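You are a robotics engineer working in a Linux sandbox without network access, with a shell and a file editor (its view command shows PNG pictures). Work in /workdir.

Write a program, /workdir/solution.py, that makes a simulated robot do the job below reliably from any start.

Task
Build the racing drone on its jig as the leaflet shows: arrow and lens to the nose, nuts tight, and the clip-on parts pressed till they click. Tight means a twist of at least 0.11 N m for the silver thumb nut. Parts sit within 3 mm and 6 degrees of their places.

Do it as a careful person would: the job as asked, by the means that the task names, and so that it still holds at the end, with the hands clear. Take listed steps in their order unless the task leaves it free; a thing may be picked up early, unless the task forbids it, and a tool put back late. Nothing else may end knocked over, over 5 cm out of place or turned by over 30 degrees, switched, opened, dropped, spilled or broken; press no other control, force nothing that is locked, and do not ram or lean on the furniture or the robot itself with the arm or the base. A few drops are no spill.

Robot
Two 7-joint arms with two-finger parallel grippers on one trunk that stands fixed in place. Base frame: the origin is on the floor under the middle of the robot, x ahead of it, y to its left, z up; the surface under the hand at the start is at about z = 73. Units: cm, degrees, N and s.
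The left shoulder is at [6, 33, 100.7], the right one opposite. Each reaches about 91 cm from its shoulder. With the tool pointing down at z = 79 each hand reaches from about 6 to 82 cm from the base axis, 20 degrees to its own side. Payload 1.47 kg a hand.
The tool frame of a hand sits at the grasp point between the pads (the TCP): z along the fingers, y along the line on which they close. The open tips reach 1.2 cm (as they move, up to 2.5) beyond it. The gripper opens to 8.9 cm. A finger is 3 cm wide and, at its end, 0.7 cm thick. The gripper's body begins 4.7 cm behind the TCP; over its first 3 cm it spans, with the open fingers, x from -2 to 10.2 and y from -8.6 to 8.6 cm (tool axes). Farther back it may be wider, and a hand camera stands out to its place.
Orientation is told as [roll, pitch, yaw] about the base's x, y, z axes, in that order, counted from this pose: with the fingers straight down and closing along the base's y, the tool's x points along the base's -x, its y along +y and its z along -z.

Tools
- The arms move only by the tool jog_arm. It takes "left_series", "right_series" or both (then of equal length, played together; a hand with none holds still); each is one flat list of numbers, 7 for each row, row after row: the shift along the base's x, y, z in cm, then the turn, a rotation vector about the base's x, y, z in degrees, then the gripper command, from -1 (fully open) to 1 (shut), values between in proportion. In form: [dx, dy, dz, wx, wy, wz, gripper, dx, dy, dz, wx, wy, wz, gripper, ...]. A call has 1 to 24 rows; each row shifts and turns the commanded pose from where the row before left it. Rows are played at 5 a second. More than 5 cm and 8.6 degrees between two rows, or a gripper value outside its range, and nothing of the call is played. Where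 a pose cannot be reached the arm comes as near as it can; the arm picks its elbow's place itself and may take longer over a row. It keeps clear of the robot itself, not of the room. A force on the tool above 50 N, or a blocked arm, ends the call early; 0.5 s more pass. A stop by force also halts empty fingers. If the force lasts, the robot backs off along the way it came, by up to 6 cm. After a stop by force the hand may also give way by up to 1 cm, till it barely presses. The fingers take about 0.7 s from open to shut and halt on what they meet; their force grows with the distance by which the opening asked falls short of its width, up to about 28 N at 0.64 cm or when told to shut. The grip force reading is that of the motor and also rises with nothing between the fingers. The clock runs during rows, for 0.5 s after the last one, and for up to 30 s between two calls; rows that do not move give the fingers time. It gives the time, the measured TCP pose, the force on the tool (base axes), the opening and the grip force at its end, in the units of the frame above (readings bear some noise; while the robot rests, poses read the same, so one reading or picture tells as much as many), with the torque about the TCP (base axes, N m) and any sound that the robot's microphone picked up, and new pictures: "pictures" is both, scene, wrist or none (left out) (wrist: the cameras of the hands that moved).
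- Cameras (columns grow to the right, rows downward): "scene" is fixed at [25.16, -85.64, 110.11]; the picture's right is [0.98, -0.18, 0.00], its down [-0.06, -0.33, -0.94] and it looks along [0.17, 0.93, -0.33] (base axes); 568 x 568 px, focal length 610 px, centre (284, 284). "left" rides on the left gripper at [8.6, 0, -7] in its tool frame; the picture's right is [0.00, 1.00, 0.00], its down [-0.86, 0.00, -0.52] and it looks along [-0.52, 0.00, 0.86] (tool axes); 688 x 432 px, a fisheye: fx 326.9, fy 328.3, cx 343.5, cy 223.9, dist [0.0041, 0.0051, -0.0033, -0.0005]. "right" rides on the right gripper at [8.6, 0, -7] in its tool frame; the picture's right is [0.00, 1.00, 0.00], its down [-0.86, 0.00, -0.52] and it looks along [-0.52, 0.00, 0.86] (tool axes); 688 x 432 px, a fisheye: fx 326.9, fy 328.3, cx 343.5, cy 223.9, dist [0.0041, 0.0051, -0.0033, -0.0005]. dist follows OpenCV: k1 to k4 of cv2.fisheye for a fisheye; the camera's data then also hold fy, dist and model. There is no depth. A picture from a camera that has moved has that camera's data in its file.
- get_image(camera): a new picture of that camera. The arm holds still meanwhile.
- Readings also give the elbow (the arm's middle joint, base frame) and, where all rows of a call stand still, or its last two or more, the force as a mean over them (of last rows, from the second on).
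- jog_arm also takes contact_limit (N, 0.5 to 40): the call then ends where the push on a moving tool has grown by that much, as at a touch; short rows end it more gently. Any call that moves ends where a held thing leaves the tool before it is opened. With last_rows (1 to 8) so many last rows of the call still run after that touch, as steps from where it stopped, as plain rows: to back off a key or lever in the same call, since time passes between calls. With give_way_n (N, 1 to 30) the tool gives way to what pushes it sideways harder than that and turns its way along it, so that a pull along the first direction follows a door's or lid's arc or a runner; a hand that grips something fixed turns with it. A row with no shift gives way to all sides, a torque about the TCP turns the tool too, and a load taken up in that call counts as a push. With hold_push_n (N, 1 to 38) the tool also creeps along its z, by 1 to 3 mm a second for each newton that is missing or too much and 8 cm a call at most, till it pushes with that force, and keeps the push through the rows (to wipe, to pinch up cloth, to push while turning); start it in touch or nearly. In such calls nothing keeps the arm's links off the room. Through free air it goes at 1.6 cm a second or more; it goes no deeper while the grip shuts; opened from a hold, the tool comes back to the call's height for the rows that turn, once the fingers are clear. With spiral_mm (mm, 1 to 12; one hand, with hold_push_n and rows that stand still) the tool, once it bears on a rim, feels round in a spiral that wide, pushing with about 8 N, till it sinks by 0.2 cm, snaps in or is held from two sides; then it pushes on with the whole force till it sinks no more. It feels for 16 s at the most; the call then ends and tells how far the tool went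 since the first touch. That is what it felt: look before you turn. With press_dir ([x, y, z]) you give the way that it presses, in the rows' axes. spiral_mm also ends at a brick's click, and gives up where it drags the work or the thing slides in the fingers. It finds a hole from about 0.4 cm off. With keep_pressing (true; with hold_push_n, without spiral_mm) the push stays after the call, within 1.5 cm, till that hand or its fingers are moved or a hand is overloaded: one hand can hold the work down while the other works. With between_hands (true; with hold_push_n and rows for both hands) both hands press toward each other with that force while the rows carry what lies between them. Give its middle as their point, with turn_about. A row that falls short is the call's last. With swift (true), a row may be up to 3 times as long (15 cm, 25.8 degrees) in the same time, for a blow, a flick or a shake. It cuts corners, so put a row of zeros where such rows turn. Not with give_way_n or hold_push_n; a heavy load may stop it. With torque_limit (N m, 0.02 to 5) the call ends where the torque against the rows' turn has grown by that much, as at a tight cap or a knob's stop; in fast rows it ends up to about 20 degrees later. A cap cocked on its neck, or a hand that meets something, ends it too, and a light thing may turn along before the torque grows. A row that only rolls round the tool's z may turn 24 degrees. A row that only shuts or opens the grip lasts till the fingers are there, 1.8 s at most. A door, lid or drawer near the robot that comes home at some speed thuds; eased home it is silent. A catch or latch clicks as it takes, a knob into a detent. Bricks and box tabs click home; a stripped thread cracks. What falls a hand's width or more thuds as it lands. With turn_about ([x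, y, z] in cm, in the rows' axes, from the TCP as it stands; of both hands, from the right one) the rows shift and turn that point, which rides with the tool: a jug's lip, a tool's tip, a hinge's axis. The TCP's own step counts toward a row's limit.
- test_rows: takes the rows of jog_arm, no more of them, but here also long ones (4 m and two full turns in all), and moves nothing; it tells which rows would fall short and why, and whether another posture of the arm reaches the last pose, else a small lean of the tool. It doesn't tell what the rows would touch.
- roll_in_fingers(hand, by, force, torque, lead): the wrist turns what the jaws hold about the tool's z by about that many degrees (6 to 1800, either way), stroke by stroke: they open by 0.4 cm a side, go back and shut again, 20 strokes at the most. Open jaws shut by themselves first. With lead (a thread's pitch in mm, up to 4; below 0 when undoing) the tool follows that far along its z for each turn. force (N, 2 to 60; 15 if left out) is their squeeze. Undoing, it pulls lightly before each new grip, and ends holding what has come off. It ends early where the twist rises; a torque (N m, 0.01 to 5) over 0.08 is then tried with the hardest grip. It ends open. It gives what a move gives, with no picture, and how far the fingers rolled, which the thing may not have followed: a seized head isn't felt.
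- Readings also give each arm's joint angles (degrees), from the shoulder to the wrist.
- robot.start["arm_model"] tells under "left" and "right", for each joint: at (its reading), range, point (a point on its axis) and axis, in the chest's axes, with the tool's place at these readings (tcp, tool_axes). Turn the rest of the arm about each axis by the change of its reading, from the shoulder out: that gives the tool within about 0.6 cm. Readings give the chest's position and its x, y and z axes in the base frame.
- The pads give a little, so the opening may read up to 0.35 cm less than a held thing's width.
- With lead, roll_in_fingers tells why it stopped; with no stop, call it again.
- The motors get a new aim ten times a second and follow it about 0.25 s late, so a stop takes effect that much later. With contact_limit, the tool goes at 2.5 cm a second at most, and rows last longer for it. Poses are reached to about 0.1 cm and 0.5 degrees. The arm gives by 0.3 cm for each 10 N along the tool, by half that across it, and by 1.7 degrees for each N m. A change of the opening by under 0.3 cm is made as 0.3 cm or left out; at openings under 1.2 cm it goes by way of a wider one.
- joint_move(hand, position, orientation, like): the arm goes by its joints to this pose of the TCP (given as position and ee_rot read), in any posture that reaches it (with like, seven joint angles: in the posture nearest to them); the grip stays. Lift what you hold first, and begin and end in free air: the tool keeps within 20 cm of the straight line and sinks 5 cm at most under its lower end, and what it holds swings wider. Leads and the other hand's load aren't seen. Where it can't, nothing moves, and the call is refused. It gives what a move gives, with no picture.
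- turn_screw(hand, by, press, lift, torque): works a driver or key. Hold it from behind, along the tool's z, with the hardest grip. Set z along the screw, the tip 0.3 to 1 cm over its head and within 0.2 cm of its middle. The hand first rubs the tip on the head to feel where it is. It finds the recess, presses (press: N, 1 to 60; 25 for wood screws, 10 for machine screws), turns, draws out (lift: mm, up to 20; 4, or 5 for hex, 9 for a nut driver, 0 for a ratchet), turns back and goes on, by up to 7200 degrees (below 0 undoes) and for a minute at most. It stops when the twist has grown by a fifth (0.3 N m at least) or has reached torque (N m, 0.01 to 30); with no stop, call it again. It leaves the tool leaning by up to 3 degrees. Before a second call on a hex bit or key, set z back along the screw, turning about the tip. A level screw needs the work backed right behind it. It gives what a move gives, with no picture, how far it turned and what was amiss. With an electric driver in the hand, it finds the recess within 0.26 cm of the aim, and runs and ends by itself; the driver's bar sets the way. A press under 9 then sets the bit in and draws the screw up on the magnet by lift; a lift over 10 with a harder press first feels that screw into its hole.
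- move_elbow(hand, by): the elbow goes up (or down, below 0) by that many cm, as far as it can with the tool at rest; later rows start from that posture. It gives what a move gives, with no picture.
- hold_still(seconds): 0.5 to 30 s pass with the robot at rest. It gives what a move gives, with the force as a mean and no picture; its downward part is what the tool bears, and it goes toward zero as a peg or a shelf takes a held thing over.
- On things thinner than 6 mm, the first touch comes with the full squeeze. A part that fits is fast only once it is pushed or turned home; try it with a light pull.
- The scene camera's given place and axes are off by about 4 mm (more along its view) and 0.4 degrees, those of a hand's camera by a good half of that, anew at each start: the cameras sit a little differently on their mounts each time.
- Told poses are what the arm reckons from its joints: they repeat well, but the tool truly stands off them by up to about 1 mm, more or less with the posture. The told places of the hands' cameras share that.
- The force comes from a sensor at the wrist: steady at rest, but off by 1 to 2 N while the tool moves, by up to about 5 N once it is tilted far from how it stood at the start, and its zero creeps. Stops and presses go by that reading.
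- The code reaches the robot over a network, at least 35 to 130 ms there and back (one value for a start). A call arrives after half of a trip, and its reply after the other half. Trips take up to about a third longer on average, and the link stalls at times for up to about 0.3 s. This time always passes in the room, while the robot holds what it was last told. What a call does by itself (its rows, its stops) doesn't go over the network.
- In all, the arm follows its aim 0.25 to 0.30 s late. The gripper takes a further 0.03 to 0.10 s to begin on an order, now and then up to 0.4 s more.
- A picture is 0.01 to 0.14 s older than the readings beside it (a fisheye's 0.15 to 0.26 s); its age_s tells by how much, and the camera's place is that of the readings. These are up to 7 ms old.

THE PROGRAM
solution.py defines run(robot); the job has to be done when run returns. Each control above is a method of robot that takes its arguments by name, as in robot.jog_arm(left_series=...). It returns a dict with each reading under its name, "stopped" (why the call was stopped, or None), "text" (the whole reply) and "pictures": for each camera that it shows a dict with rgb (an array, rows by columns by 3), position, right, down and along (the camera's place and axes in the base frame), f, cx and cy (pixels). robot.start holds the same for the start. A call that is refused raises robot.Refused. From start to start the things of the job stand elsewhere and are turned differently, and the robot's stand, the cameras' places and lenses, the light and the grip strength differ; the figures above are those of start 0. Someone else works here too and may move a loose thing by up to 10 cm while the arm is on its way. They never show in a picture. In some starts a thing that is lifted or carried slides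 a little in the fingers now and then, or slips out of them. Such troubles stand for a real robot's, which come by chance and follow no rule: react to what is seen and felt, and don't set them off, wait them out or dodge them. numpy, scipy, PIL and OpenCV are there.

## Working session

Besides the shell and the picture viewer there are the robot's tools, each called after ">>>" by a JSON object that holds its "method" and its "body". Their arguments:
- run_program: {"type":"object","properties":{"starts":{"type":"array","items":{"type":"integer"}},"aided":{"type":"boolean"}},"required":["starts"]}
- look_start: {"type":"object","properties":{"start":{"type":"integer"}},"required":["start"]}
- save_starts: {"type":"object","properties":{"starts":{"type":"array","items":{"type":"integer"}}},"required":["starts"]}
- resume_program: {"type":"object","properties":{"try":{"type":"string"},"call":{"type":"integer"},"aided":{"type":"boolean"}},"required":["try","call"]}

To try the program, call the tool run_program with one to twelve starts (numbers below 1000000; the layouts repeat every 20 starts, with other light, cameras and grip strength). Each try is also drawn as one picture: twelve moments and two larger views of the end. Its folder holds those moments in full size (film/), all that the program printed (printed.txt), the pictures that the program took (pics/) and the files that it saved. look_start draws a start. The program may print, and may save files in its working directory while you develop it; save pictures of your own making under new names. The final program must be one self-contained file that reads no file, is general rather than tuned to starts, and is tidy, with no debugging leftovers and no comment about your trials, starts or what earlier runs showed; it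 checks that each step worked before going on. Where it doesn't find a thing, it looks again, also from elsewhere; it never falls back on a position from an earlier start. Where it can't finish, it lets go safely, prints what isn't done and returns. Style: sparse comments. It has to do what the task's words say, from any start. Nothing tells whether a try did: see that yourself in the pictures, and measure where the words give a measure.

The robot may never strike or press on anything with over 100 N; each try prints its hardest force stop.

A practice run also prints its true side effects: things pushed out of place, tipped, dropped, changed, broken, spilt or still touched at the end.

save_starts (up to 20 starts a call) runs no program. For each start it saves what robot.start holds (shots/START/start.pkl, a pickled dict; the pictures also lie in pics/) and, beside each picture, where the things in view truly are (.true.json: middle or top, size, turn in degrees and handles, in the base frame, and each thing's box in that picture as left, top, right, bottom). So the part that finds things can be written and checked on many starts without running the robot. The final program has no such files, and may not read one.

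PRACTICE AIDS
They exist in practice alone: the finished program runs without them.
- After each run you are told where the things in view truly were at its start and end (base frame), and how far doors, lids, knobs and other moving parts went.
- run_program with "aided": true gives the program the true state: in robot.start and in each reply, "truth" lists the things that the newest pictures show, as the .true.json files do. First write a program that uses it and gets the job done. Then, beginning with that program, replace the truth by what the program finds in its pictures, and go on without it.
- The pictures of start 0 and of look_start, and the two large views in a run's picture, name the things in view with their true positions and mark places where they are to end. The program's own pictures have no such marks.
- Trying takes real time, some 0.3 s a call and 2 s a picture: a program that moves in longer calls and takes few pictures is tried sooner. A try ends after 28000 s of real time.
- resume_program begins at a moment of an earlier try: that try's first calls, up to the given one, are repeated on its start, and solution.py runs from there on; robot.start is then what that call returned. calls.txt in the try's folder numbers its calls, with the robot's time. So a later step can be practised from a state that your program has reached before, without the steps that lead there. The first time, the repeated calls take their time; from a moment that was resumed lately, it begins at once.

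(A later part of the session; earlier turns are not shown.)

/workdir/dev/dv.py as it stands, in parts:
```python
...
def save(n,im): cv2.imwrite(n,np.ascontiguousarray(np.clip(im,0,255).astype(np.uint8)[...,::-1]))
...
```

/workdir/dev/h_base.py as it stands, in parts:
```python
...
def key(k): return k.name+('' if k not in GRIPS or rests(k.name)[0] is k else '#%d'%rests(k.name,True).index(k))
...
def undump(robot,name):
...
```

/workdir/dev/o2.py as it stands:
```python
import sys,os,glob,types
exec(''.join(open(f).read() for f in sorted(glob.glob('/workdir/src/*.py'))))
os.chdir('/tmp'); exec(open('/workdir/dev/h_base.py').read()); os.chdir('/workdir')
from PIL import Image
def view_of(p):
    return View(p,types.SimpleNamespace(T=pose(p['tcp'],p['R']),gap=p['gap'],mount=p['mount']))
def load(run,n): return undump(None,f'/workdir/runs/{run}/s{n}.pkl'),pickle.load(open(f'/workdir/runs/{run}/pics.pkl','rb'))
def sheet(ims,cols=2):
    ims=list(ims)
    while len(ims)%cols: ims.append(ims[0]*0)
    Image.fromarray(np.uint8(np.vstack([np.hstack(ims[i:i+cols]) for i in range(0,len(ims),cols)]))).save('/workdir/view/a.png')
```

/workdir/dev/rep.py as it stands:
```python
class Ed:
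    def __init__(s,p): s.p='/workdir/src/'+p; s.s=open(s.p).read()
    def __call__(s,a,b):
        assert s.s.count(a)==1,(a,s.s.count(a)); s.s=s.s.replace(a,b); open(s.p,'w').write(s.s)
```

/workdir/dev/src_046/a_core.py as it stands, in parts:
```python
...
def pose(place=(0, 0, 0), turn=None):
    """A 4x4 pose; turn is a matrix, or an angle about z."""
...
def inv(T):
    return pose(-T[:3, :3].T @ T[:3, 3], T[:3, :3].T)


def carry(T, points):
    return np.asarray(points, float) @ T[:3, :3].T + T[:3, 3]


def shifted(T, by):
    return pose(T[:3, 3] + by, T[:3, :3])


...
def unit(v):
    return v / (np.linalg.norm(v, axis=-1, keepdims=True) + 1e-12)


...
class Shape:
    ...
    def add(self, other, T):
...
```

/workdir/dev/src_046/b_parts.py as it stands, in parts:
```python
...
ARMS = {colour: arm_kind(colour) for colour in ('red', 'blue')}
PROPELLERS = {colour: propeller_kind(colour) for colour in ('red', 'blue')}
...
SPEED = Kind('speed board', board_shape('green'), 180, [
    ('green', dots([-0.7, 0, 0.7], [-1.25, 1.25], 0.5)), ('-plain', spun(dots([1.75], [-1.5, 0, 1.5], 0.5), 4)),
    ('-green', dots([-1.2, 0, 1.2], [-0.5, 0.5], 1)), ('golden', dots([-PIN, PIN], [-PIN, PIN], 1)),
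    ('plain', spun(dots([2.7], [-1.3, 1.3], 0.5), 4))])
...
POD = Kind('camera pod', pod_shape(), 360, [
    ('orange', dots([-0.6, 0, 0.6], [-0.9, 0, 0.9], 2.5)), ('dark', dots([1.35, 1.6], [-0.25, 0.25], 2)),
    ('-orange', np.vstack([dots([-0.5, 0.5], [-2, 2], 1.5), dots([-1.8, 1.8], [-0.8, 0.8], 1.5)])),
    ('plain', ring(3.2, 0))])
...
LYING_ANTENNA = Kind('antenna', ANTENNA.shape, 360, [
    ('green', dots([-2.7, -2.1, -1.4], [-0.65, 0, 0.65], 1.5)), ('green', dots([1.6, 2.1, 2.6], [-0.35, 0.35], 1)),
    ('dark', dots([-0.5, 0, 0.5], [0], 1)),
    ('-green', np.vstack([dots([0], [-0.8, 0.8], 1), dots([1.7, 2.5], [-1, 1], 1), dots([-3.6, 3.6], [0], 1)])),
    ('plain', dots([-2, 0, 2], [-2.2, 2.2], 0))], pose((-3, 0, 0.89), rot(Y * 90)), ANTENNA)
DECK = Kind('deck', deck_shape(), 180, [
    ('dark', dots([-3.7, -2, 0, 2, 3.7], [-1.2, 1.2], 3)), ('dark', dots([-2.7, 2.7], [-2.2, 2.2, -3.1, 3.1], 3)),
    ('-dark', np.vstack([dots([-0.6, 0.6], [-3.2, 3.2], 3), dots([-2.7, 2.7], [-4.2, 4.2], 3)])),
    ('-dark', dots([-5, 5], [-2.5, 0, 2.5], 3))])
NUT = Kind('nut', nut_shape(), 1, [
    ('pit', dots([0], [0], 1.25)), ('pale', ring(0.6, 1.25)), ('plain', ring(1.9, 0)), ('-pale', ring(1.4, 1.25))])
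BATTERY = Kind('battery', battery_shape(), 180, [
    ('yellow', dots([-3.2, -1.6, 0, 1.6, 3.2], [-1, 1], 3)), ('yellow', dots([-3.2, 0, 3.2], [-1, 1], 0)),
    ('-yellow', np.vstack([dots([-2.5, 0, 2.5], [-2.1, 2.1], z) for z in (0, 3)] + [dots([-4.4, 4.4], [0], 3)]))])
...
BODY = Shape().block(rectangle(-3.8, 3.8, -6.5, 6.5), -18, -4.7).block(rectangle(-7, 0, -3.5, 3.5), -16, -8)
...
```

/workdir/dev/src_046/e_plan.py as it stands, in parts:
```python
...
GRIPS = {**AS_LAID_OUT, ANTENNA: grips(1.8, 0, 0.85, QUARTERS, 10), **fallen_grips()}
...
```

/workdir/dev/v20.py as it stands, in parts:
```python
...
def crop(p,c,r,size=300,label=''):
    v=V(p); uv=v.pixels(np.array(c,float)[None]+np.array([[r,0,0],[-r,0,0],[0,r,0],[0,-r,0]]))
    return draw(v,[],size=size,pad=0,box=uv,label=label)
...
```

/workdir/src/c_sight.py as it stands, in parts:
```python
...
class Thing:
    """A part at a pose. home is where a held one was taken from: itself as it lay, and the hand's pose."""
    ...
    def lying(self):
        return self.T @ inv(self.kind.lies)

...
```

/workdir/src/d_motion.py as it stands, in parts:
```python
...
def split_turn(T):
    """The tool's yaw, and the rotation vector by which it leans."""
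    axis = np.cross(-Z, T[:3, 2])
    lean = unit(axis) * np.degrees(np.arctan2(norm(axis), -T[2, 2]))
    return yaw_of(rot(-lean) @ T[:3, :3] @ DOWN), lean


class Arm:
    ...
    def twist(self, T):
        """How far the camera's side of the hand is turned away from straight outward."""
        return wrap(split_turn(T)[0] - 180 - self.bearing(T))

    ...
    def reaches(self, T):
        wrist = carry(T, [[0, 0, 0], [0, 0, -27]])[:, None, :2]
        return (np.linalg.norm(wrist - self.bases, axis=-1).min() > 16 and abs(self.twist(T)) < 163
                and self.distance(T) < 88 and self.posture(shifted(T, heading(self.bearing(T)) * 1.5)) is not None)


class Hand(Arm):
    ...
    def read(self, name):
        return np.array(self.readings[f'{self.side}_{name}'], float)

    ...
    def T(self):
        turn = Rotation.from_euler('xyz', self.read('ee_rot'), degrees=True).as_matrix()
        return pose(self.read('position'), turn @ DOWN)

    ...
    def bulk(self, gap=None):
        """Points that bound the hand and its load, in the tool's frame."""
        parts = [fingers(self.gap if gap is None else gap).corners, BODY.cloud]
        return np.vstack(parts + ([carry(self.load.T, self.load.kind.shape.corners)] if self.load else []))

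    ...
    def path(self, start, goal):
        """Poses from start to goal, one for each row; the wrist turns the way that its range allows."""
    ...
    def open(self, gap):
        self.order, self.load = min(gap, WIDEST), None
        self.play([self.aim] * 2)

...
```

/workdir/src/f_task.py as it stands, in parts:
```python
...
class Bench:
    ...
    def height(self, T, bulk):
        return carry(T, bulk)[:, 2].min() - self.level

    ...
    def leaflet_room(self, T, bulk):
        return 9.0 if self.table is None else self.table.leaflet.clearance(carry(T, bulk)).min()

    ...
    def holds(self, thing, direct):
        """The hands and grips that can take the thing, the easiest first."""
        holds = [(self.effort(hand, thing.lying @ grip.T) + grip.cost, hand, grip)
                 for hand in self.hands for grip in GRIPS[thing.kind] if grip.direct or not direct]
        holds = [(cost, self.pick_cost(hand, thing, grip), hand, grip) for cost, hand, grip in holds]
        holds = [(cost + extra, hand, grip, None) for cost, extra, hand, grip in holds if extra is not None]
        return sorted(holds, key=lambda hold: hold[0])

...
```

>>> {"method": "resume_program", "body": {"try": "046_start117", "call": 251}}

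```text
start 117: the program ran to its end; ended at 717 s after 54 calls; force stops 0; side effects: none; picture: runs/047_start117/film.png
truly, at the start (base frame, cm): red motor arm middle [32.3, 30.8, 74.5], turned 89.0 degrees; blue motor arm middle [34.1, -15.0, 74.5], turned -39.0 degrees; red motor arm middle [41.8, 35.3, 74.5], turned 122.0 degrees; blue motor arm middle [48.2, -16.0, 74.5], turned 175.0 degrees; gold clamp plate middle [65.3, 29.5, 74.3], turned -77.0 degrees; green speed board middle [28.7, 51.8, 73.4], turned 98.0 degrees; purple flight board middle [55.1, 42.5, 73.4], turned -91.0 degrees; drone top deck middle [58.8, -8.1, 74.7], turned -90.0 degrees; orange camera pod middle [55.6, 29.5, 74.3], turned -117.0 degrees; green antenna mount middle [46.0, -21.2, 73.9], turned 165.0 degrees; silver thumb nut middle [39.6, 25.8, 73.6], turned 121.0 degrees; silver thumb nut middle [51.4, -8.4, 73.6], turned -120.0 degrees; silver thumb nut middle [35.0, 18.5, 73.6], turned -84.0 degrees; silver thumb nut middle [67.7, -0.4, 73.6], turned 66.0 degrees; yellow clip-in battery middle [65.1, 12.9, 74.6], turned -8.0 degrees; red quick-release propeller middle [40.1, 55.0, 73.8], turned -77.0 degrees
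truly, at the end (base frame, cm): red motor arm middle [43.6, 18.0, 76.2], turned 134.0 degrees; blue motor arm middle [53.5, 18.0, 76.2], turned 44.0 degrees; red motor arm middle [53.5, 8.0, 76.2], turned -46.0 degrees; blue motor arm middle [43.5, 8.1, 76.2], turned -135.0 degrees; gold clamp plate middle [48.5, 13.0, 75.4], turned -90.0 degrees; purple flight board middle [48.5, 13.0, 76.8], turned -90.0 degrees; drone top deck middle [58.8, -8.1, 74.7], turned -90.0 degrees; orange camera pod middle [42.2, 13.0, 76.1], turned -90.0 degrees; green antenna mount middle [54.3, 13.0, 77.7], turned -180.0 degrees; silver thumb nut middle [39.6, 25.8, 73.6], turned 121.0 degrees; silver thumb nut middle [51.4, -8.4, 73.6], turned -120.0 degrees; silver thumb nut middle [45.8, 10.3, 79.3], turned -86.0 degrees; silver thumb nut middle [67.7, -0.4, 73.6], turned 66.0 degrees; yellow clip-in battery middle [65.1, 12.9, 74.6], turned -8.0 degrees; red quick-release propeller middle [40.1, 55.0, 73.8], turned -77.0 degrees; blue quick-release propeller middle [48.4, -37.8, 73.8], turned -87.0 degrees
Not done: nut, nut, nut, battery, blue propeller, red propeller, blue propeller, red propeller
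```

```bash
cd /workdir && d=$(ls -d runs/*_start117 | tail -1); grep -A7 "# rolled" $d/log.txt | head -14 | cut -c1-150; grep -c "out of reach" $d/log.txt; grep "skew\|TROUB" $d/log.txt
```

```text
# rolled 1900.0
267 left jog_arm {'left_series': 2} -> [45.83 10.39 81.64] [  0.4  -0.3 -41. ] F[ 0.2 -0.3  0.2] M[ 0.03  0.04 -0.03] gap 2.73 
268 left jog_arm {'left_series': 4} -> [45.89 10.46 86.11] [  0.4  -0.3 -41. ] F[ 0.2 -0.5  0.1] M[ 0.07  0.04 -0.03] gap 2.73 
269 left jog_arm {'left_series': 2} -> [45.89 10.46 86.11] [  0.4  -0.3 -41. ] F[ 0.  -0.5  0.1] M[ 0.07  0.01 -0.03] gap 8.88 
270 pic 3
# check sup 0.75 [ 0.06 -0.01 -0.11 -0.12  0.05  0.16]
271 left jog_arm {'left_series': 2} -> [45.87 10.46 88.38] [  0.4  -0.3 -41. ] F[ 0.  -0.2  0.2] M[ 0.02  0.   -0.03] gap 8.88 
272 left jog_arm {'left_series': 24} -> [42.26  6.81 88.35] [ -0.5   0.2 136.7] F[ 0.2 -0.2  0.1] M[ 0.02  0.03 -0.03] gap 8.88 
--
# rolled 268.0
297 left jog_arm {'left_series': 2} -> [45.87 10.39 81.62] [-0.1  0.  23.7] F[ 0.  -0.1  0.1] M[ 0.02  0.   -0.02] gap 2.60 
298 left jog_arm {'left_series': 4} -> [45.79 10.41 86.08] [-0.1  0.  23.7] F[ 0.  -0.1 -0.1] M[ 0.01  0.   -0.02] gap 2.60 
299 left jog_arm {'left_series': 2} -> [45.79 10.4  86.07] [-0.1  0.  23.7] F[ 0.  -0.1  0. ] M[ 0.    0.   -0.02] gap 8.88 
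# STATE s11.pkl call 299
0
# skew 0 left -0.04
# skew 1 left 0.16
# skew 1 left -0.01
# skew 2 left -0.11
# skew 3 left -0.09
```

```bash
cd /workdir && python -c "
from PIL import Image
im=Image.open('runs/047_start117/film.png'); print(im.size); w,h=im.size; im.crop((0,int(h*.55),w,h)).resize((1100,int(1100*.45*h/w))).save('view/a.png')"; grep -B30 "STATE s10" runs/046_start117/log.txt | grep "^#\|jog" | cut -c1-170 | tail -22
```

```text
(1280, 1000)
234 left jog_arm {'left_series': 2} -> [42.78 13.09 88.22] [  0.4  -0.1 180. ] F[ 0.2 -0.3 -0.2] M[ 0.03  0.03 -0.02] gap 8.88 
# spot deck score 1.01 sup 0.69 [58.8  -8.07 73.02] -0.0
238 right jog_arm {'right_series': 5, 'contact_limit': 8} -> [58.81 -8.14 79.28] [   0.    -0.1 -179.9] F[0.1 0.1 0. ] M[-0.03  0.02  0.01] gap 6.45 
239 right jog_arm {'right_series': 14, 'contact_limit': 3} -> [58.8  -8.07 75.01] [   0.    -0.1 -179.9] F[0.  0.3 0.5] M[-0.07  0.02  0.  ] gap 6.45 stopped in row 14 (r
# touch -0.02 [ 0.   -0.    0.02 -0.   -0.1  -0.14]
240 right jog_arm {'right_series': 2} -> [58.77 -8.1  77.16] [   0.    -0.1 -179.9] F[0.1 0.3 0. ] M[-0.05  0.03  0.01] gap 6.45 
241 right jog_arm {'right_series': 2} -> [58.77 -8.1  77.17] [   0.    -0.2 -179.9] F[0.3 0.2 0.1] M[-0.03  0.04  0.01] gap 5.47 
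242 right jog_arm {'right_series': 2} -> [58.77 -8.1  77.18] [   0.    -0.2 -179.9] F[0.1 0.1 0.2] M[-0.02  0.03  0.01] gap 5.47 
# grip gap 5.47 [ 0.04  0.03 -0.    0.   -0.1  -0.14]
# load sup 0.69 [-0.12  0.03  0.03 -0.03  0.12  0.08] sup 0.70 [-0.16  0.02  0.06  0.04 -0.05  0.11]
244 right jog_arm {'right_series': 15} -> [48.56 13.01 86.05] [   0.    -0.2 -179.9] F[ 0.   0.3 -0.2] M[-0.05  0.01  0.01] gap 5.47 
# load sup 0.74 [ 0.02 -0.   -0.01  0.12 -0.    0.1 ] sup 0.73 [ 0.02 -0.   -0.01  0.14  0.01  0.11]
# jig sup 0.86 [ 0.    0.03  0.01 -0.01  0.02 -0.02]
246 right jog_arm {'right_series': 3, 'contact_limit': 8} -> [48.54 13.03 84.49] [   0.    -0.2 -179.9] F[ 0.1  0.3 -0.1] M[-0.05  0.02  0.01] gap 5.47 
# aligned [-0.02  0.03  4.71  0.08  0.   -0.25]
247 right jog_arm {'right_series': 24, 'contact_limit': 5} -> [48.57 13.1  79.77] [   0.    -0.1 -179.9] F[0.1 0.4 0.6] M[-0.07  0.    0.  ] gap 5.47 stopped in row 24 (r
# lowered [ 0.01  0.1  -0.01  0.08 -0.1  -0.25] [0.1 0.4 0.6]
248 right jog_arm {'right_series': 2} -> [48.57 13.1  79.76] [   0.    -0.2 -179.9] F[0.1 0.2 0.1] M[-0.04  0.03  0.  ] gap 6.08 
249 right jog_arm {'right_series': 4} -> [48.54 13.02 85.62] [   0.    -0.1 -179.9] F[0.  0.2 0.1] M[-0.04  0.    0.01] gap 6.08 
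250 right jog_arm {'right_series': 2} -> [48.54 13.02 85.61] [   0.    -0.1 -179.9] F[0.1 0.2 0.1] M[-0.04  0.02  0.01] gap 8.88 
# check sup 0.50 [ 0.06  0.08 -0.02 -0.06  1.54 -0.31]
# STATE s10.pkl call 251
```

View /workdir/view/a.png

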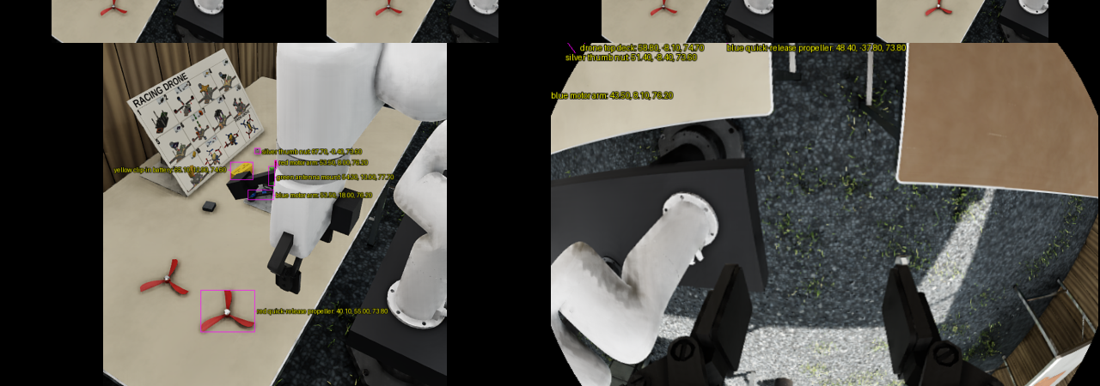

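```bash
cd /workdir && cat > /tmp/v.py <<'E'
exec(open('/workdir/dev/o2.py').read())
P=pickle.load(open('/workdir/runs/047_start117/pics.pkl','rb'))
Q=pickle.load(open('/workdir/runs/046_start117/pics.pkl','rb'))
sheet([P[3]['rgb'][40:330,130:560],Q[66]['rgb'][40:330,130:560]])
E
python /tmp/v.py; sed -n '236,252p' runs/047_start117/calls.txt | cut -c1-140 | head -5; sed -n '236,252p' runs/046_start117/calls.txt | cut -c1-140 | head -5
```

```text
236 462.9 s jog_arm
237 465.2 s jog_arm
238 467.6 s jog_arm
239 470.7 s jog_arm
240 472.0 s jog_arm
236 462.9 s jog_arm
237 465.2 s jog_arm
238 467.6 s jog_arm
239 470.7 s jog_arm
240 472.0 s jog_arm
```

View /workdir/view/a.png

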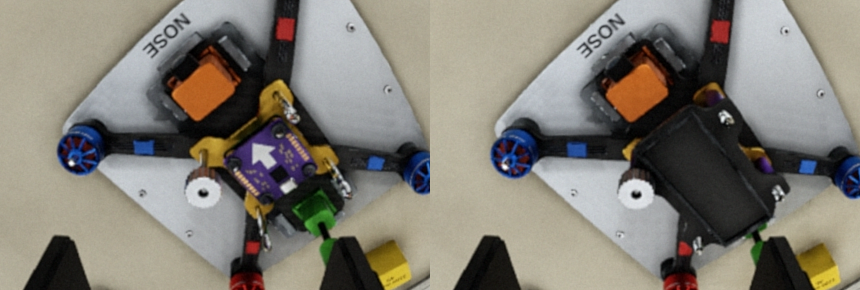

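```bash
cd /workdir && cat > dev/dead.py <<'E'
exec(open('/workdir/dev/o2.py').read())
run=sys.argv[1]
b=undump(None,f'/workdir/runs/{run}/s10.pkl'); b.loose=[]; b.fixed=[]
c=b.table.leaflet.solids[0][2]; foot=c[np.abs(c[:,2]-b.level)<.3]; foot=foot[np.argsort(foot[:,1])]
u=unit(foot[1]-foot[0]); n=np.cross(u,Z); n=n if n[0]<0 else -n
mid=foot.mean(0); print(b.jig.place,foot)
rng=np.random.default_rng(0)
for kind in (NUT,SPEED,POD,LYING_ANTENNA,BATTERY,DECK,ARMS['red'],PROPELLERS['red']):
    out=[]
    for where in ('front','side'):
        res=[]
        for gap in (0.5,1.5,2.5,4):
            ok=0
            for k in range(8):
                t=Thing(kind,pose([0,0,b.level],float(rng.uniform(0,360)))@kind.lies)
                if where=='front':
                    p=mid+u*rng.choice([-1,1])*rng.uniform(13,21); d=n
                else:
                    s=rng.choice([-1,1]); p=mid+u*s*21-n*rng.uniform(0,10); d=u*s
                t.T=shifted(t.T,(p-t.middle)*[1,1,0]); t.T=shifted(t.T,d*(gap-((t.cloud-p)@d).min()))
                ok+=bool(b.holds(t,False))
            res.append(ok)
        out.append(res)
    print(kind.name.ljust(14),out)
E
python dev/dead.py 046_start119; python dev/dead.py 046_start118
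```

```text
[48.48  3.   73.  ] [[ 74.76 -23.53  73.  ]
 [ 71.7   21.37  73.  ]]
nut            [[0, 4, 8, 8], [0, 0, 0, 4]]
speed board    [[6, 8, 8, 8], [1, 3, 1, 6]]
camera pod     [[3, 6, 6, 8], [0, 0, 0, 3]]
antenna        [[7, 7, 6, 8], [1, 2, 2, 5]]
battery        [[8, 8, 8, 8], [2, 4, 5, 6]]
deck           [[8, 8, 8, 8], [0, 4, 3, 4]]
red arm        [[7, 8, 8, 8], [3, 4, 5, 7]]
red propeller  [[8, 8, 8, 8], [8, 6, 8, 8]]
[58.46 12.99 73.  ] [[ 83.46 -12.81  73.  ]
 [ 79.74  32.04  73.  ]]
nut            [[0, 4, 8, 8], [0, 0, 0, 0]]
speed board    [[6, 8, 8, 8], [0, 1, 0, 1]]
camera pod     [[3, 6, 4, 7], [0, 0, 0, 0]]
antenna        [[6, 7, 5, 7], [1, 1, 2, 1]]
battery        [[8, 8, 8, 8], [1, 3, 2, 3]]
deck           [[8, 6, 7, 8], [0, 2, 1, 0]]
red arm        [[7, 8, 8, 8], [0, 2, 1, 6]]
red propeller  [[8, 8, 8, 8], [4, 3, 3, 5]]
```

```bash
cd /workdir && cat > /tmp/v.py <<'E'
exec(open('/workdir/dev/o2.py').read())
res=pickle.load(open('/tmp/lf.pkl','rb'))
im=np.full((560,1300,3),255,np.uint8)
px=lambda p:(int(650+p[1]*9),int(200+p[0]*9))
done=set()
for r in sorted(glob.glob('/workdir/runs/0[34]*_start*'))[::-1]:
    n=int(r.split('start')[1])
    if n%20 in done or not os.path.exists(r+'/s0.pkl'): continue
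    try: b=undump(None,r+'/s0.pkl')
    except Exception: continue
    done.add(n%20)
    m=np.median([row[1] for _,row in res[n%20]],0); L=inv(b.jig.T@pose([m[0],m[1],0],m[2]))
    for t in b.loose:
        for _,_,c in t.kind.shape.solids:
            cv2.fillConvexPoly(im,cv2.convexHull(np.int32([px(p) for p in carry(L@t.T,c)])),(200,0,0) if t.kind is NUT else (0,0,200) if 'prop' in t.kind.name else (90,90,90))
cv2.line(im,px((0,-21)),px((0,21)),(0,160,0),2); print(len(done))
Image.fromarray(im).resize((975,420)).save('/workdir/view/a.png')
E
python /tmp/v.py; python -c "
from PIL import Image
a=Image.open('/workdir/view/a.png'); s=Image.open('/workdir/shots/115/pics/000_scene.png').crop((100,130,420,400)).resize((498,420)); o=Image.new('RGB',(1473,420)); o.paste(a,(0,0)); o.paste(s,(975,0)); o.save('/workdir/view/a.png')"
```

```text
20
```

View /workdir/view/a.png

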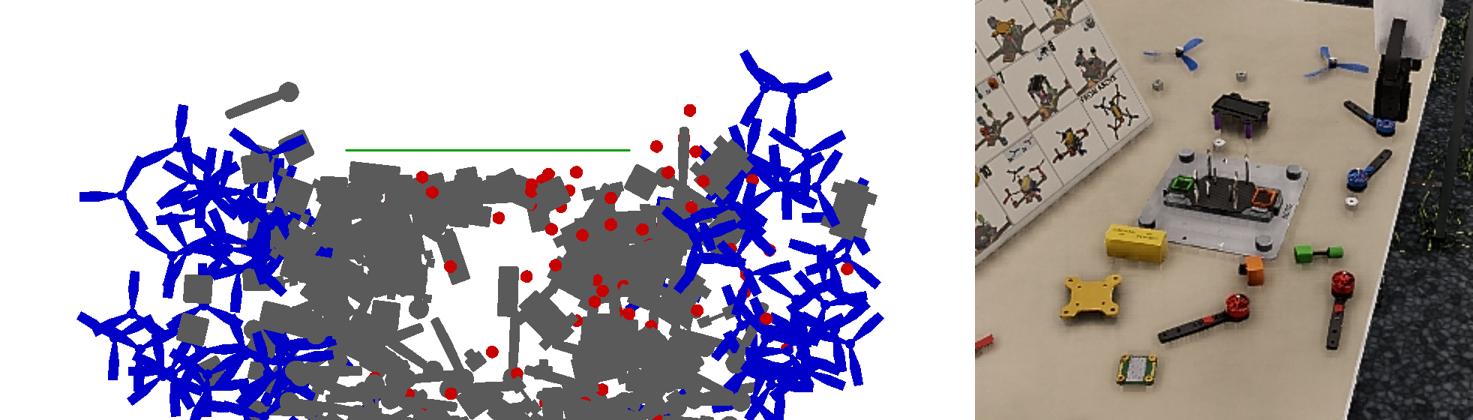

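```bash
cd /workdir && sed -i 's/^b=undump(None,f.*/&\nif len(sys.argv)>2:\n    c=b.table.leaflet.solids[0][2]; foot=c[np.abs(c[:,2]-b.level)<.3]; foot=foot[np.argsort(foot[:,1])]; u=unit(foot[1]-foot[0]); T0=pose(foot.mean(0),np.array([np.cross(-u,Z),-u,Z]).T); T0=T0@pose((-.3,0,0))\n    b.table.leaflet=Shape().block([[0.3,-1],[0.3,0],[-13.5,29],[-45,29],[-45,-1]],-21.6,21.6,T0@pose(turn=rot(X*90)))/' dev/dead.py; python dev/dead.py 046_start119 1;  sed -i 's/^LEANS = .*/LEANS = (0, 10, -10, 20, -20, 32, -32, 44, -44)/' src/e_plan.py; python dev/dead.py 046_start119 1;  python dev/dead.py 046_start118 1
```

```text
[48.48  3.   73.  ] [[ 74.7  -22.63  73.  ]
 [ 71.76  20.47  73.  ]]
nut            [[0, 4, 8, 8], [0, 0, 0, 7]]
speed board    [[6, 8, 8, 8], [1, 5, 3, 6]]
camera pod     [[3, 6, 6, 8], [1, 0, 1, 4]]
antenna        [[7, 7, 6, 8], [2, 2, 3, 5]]
battery        [[8, 8, 8, 8], [2, 4, 5, 6]]
deck           [[8, 8, 8, 8], [1, 4, 3, 4]]
red arm        [[8, 8, 8, 8], [3, 5, 5, 7]]
red propeller  [[8, 8, 8, 8], [8, 7, 8, 8]]
[48.48  3.   73.  ] [[ 74.7  -22.63  73.  ]
 [ 71.76  20.47  73.  ]]
nut            [[0, 8, 8, 8], [0, 0, 0, 7]]
speed board    [[8, 8, 8, 8], [1, 5, 4, 7]]
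camera pod     [[5, 7, 6, 8], [1, 0, 1, 4]]
antenna        [[7, 7, 6, 8], [2, 2, 3, 5]]
battery        [[8, 8, 8, 8], [2, 5, 5, 6]]
deck           [[8, 8, 8, 8], [2, 4, 3, 4]]
red arm        [[8, 8, 8, 8], [5, 5, 5, 7]]
red propeller  [[8, 8, 8, 8], [8, 8, 8, 8]]
[58.46 12.99 73.  ] [[ 83.39 -11.91  73.  ]
 [ 79.81  31.14  73.  ]]
nut            [[0, 8, 8, 8], [0, 0, 0, 5]]
speed board    [[8, 8, 8, 8], [1, 2, 2, 3]]
camera pod     [[5, 7, 5, 8], [0, 0, 1, 0]]
antenna        [[6, 7, 5, 7], [2, 1, 3, 1]]
battery        [[8, 8, 8, 8], [2, 3, 2, 4]]
deck           [[8, 7, 8, 8], [0, 2, 2, 2]]
red arm        [[8, 8, 8, 8], [3, 4, 5, 6]]
red propeller  [[8, 8, 8, 8], [7, 5, 7, 7]]
```

```bash
cd /workdir && sed -i 's/^LEANS = .*/LEANS = (0, 10, -10, 20, -20, -27, 32, -32, 44)/' src/e_plan.py && python - <<'E'
exec(open('/workdir/dev/rep.py').read())
r=Ed('e_plan.py')
r("LEANS + (44, 56)","LEANS + (56,)")
r=Ed('c_sight.py')
r("-22.5, 22.5, found[0]","-21.7, 21.7, found[0]")
E
python dev/dead.py 046_start119 1;  python dev/dead.py 046_start118 1; cat > /tmp/v.py <<'E'
exec(open('/workdir/dev/o2.py').read())
for k,g in GRIPS.items():
    if k.better: print(key(k),sorted(x.pitch for x in g if x.direct and x.pitch==-27),end='; ')
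E
python /tmp/v.py
```

```text
[48.48  3.   73.  ] [[ 74.7  -22.63  73.  ]
 [ 71.76  20.47  73.  ]]
nut            [[0, 8, 8, 8], [0, 0, 0, 7]]
speed board    [[8, 8, 8, 8], [1, 5, 4, 7]]
camera pod     [[5, 7, 6, 8], [1, 0, 1, 4]]
antenna        [[7, 7, 6, 8], [2, 2, 3, 5]]
battery        [[8, 8, 8, 8], [2, 5, 5, 6]]
deck           [[8, 8, 8, 8], [2, 4, 3, 4]]
red arm        [[8, 8, 8, 8], [5, 5, 5, 7]]
red propeller  [[8, 8, 8, 8], [8, 8, 8, 8]]
[58.46 12.99 73.  ] [[ 83.39 -11.91  73.  ]
 [ 79.81  31.14  73.  ]]
nut            [[0, 8, 8, 8], [0, 0, 0, 5]]
speed board    [[8, 8, 8, 8], [1, 2, 2, 3]]
camera pod     [[5, 7, 5, 8], [0, 0, 1, 0]]
antenna        [[6, 7, 5, 7], [2, 1, 3, 1]]
battery        [[8, 8, 8, 8], [2, 3, 2, 4]]
deck           [[8, 7, 8, 8], [0, 2, 2, 2]]
red arm        [[8, 8, 8, 8], [3, 4, 5, 6]]
red propeller  [[8, 8, 8, 8], [7, 5, 7, 7]]
antenna []; red arm#1 [-27]; red arm#2 [-27]; blue arm#1 [-27]; blue arm#2 [-27]; nut#1 [-27]; nut#2 [-27]; nut#3 [-27]; camera pod#1 [-27]; camera pod#2 [-27]; camera pod#3 [-27]; camera pod#4 [-27]; camera pod#5 [-27]; deck#1 [-27]; deck#2 [-27]; deck#3 [-27]; battery#1 [-27]; battery#2 [-27]; red propeller#1 []; blue propeller#1 []; speed board#1 []; flight board#1 []; 
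```

```bash
cd /workdir && head -8 dev/dead.py > /tmp/v.py && cat >> /tmp/v.py <<'E'
mid=foot.mean(0)
for s in (-1,1):
    p=mid+u*s*(21+2.5+.9)-n*4; t=Thing(NUT,pose([*p[:2],b.level]))
    rows=[]
    for h in b.hands:
        for g in GRIPS[NUT]:
            T=t.lying@g.T; bulk=h.bulk(2.8)
            rows.append((round(b.leaflet_room(T,bulk),1),h.side,g.pitch,round(split_turn(T)[0]),bool(h.reaches(T)),round(h.twist(T)),round(b.height(T,BODY.corners),1)))
    print(p); [print(r) for r in sorted(rows)[::-1][:10] if r[1]==('left' if s>0 else 'right')]
E
python /tmp/v.py 046_start119 1
```

```text
[ 78.88 -25.15  73.  ]
(np.float64(1.0), 'right', -27, 90, False, -96, np.float64(2.8))
(np.float64(0.9), 'right', -32, 90, False, -95, np.float64(1.8))
(np.float64(0.6), 'right', 44, -90, False, 85, np.float64(3.6))
(np.float64(0.4), 'right', 44, -60, False, 115, np.float64(3.6))
(np.float64(0.4), 'right', -20, 60, True, -126, np.float64(4.2))
[75.56 23.54 73.  ]
(np.float64(0.9), 'left', -32, -90, True, 97, np.float64(1.8))
(np.float64(0.8), 'left', -27, -90, True, 97, np.float64(2.8))
(np.float64(0.7), 'left', 44, 90, True, -83, np.float64(3.6))
(np.float64(0.5), 'left', -20, -60, True, 127, np.float64(4.2))
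```

```bash
cd /workdir && sed -i 's/^LEANS = .*/LEANS = (0, 10, -10, 20, -20, 32, -32, 44)/' src/e_plan.py && python - <<'E'
exec(open('/workdir/dev/rep.py').read())
r=Ed('f_task.py')
r("self.leaflet_room(T, bulk) < 1.0:","self.leaflet_room(T, bulk) < 0.7:")
E
python dev/build.py h_base.py h_e2.py; cp -r src dev/src_048
```

```text
2074 lines
```

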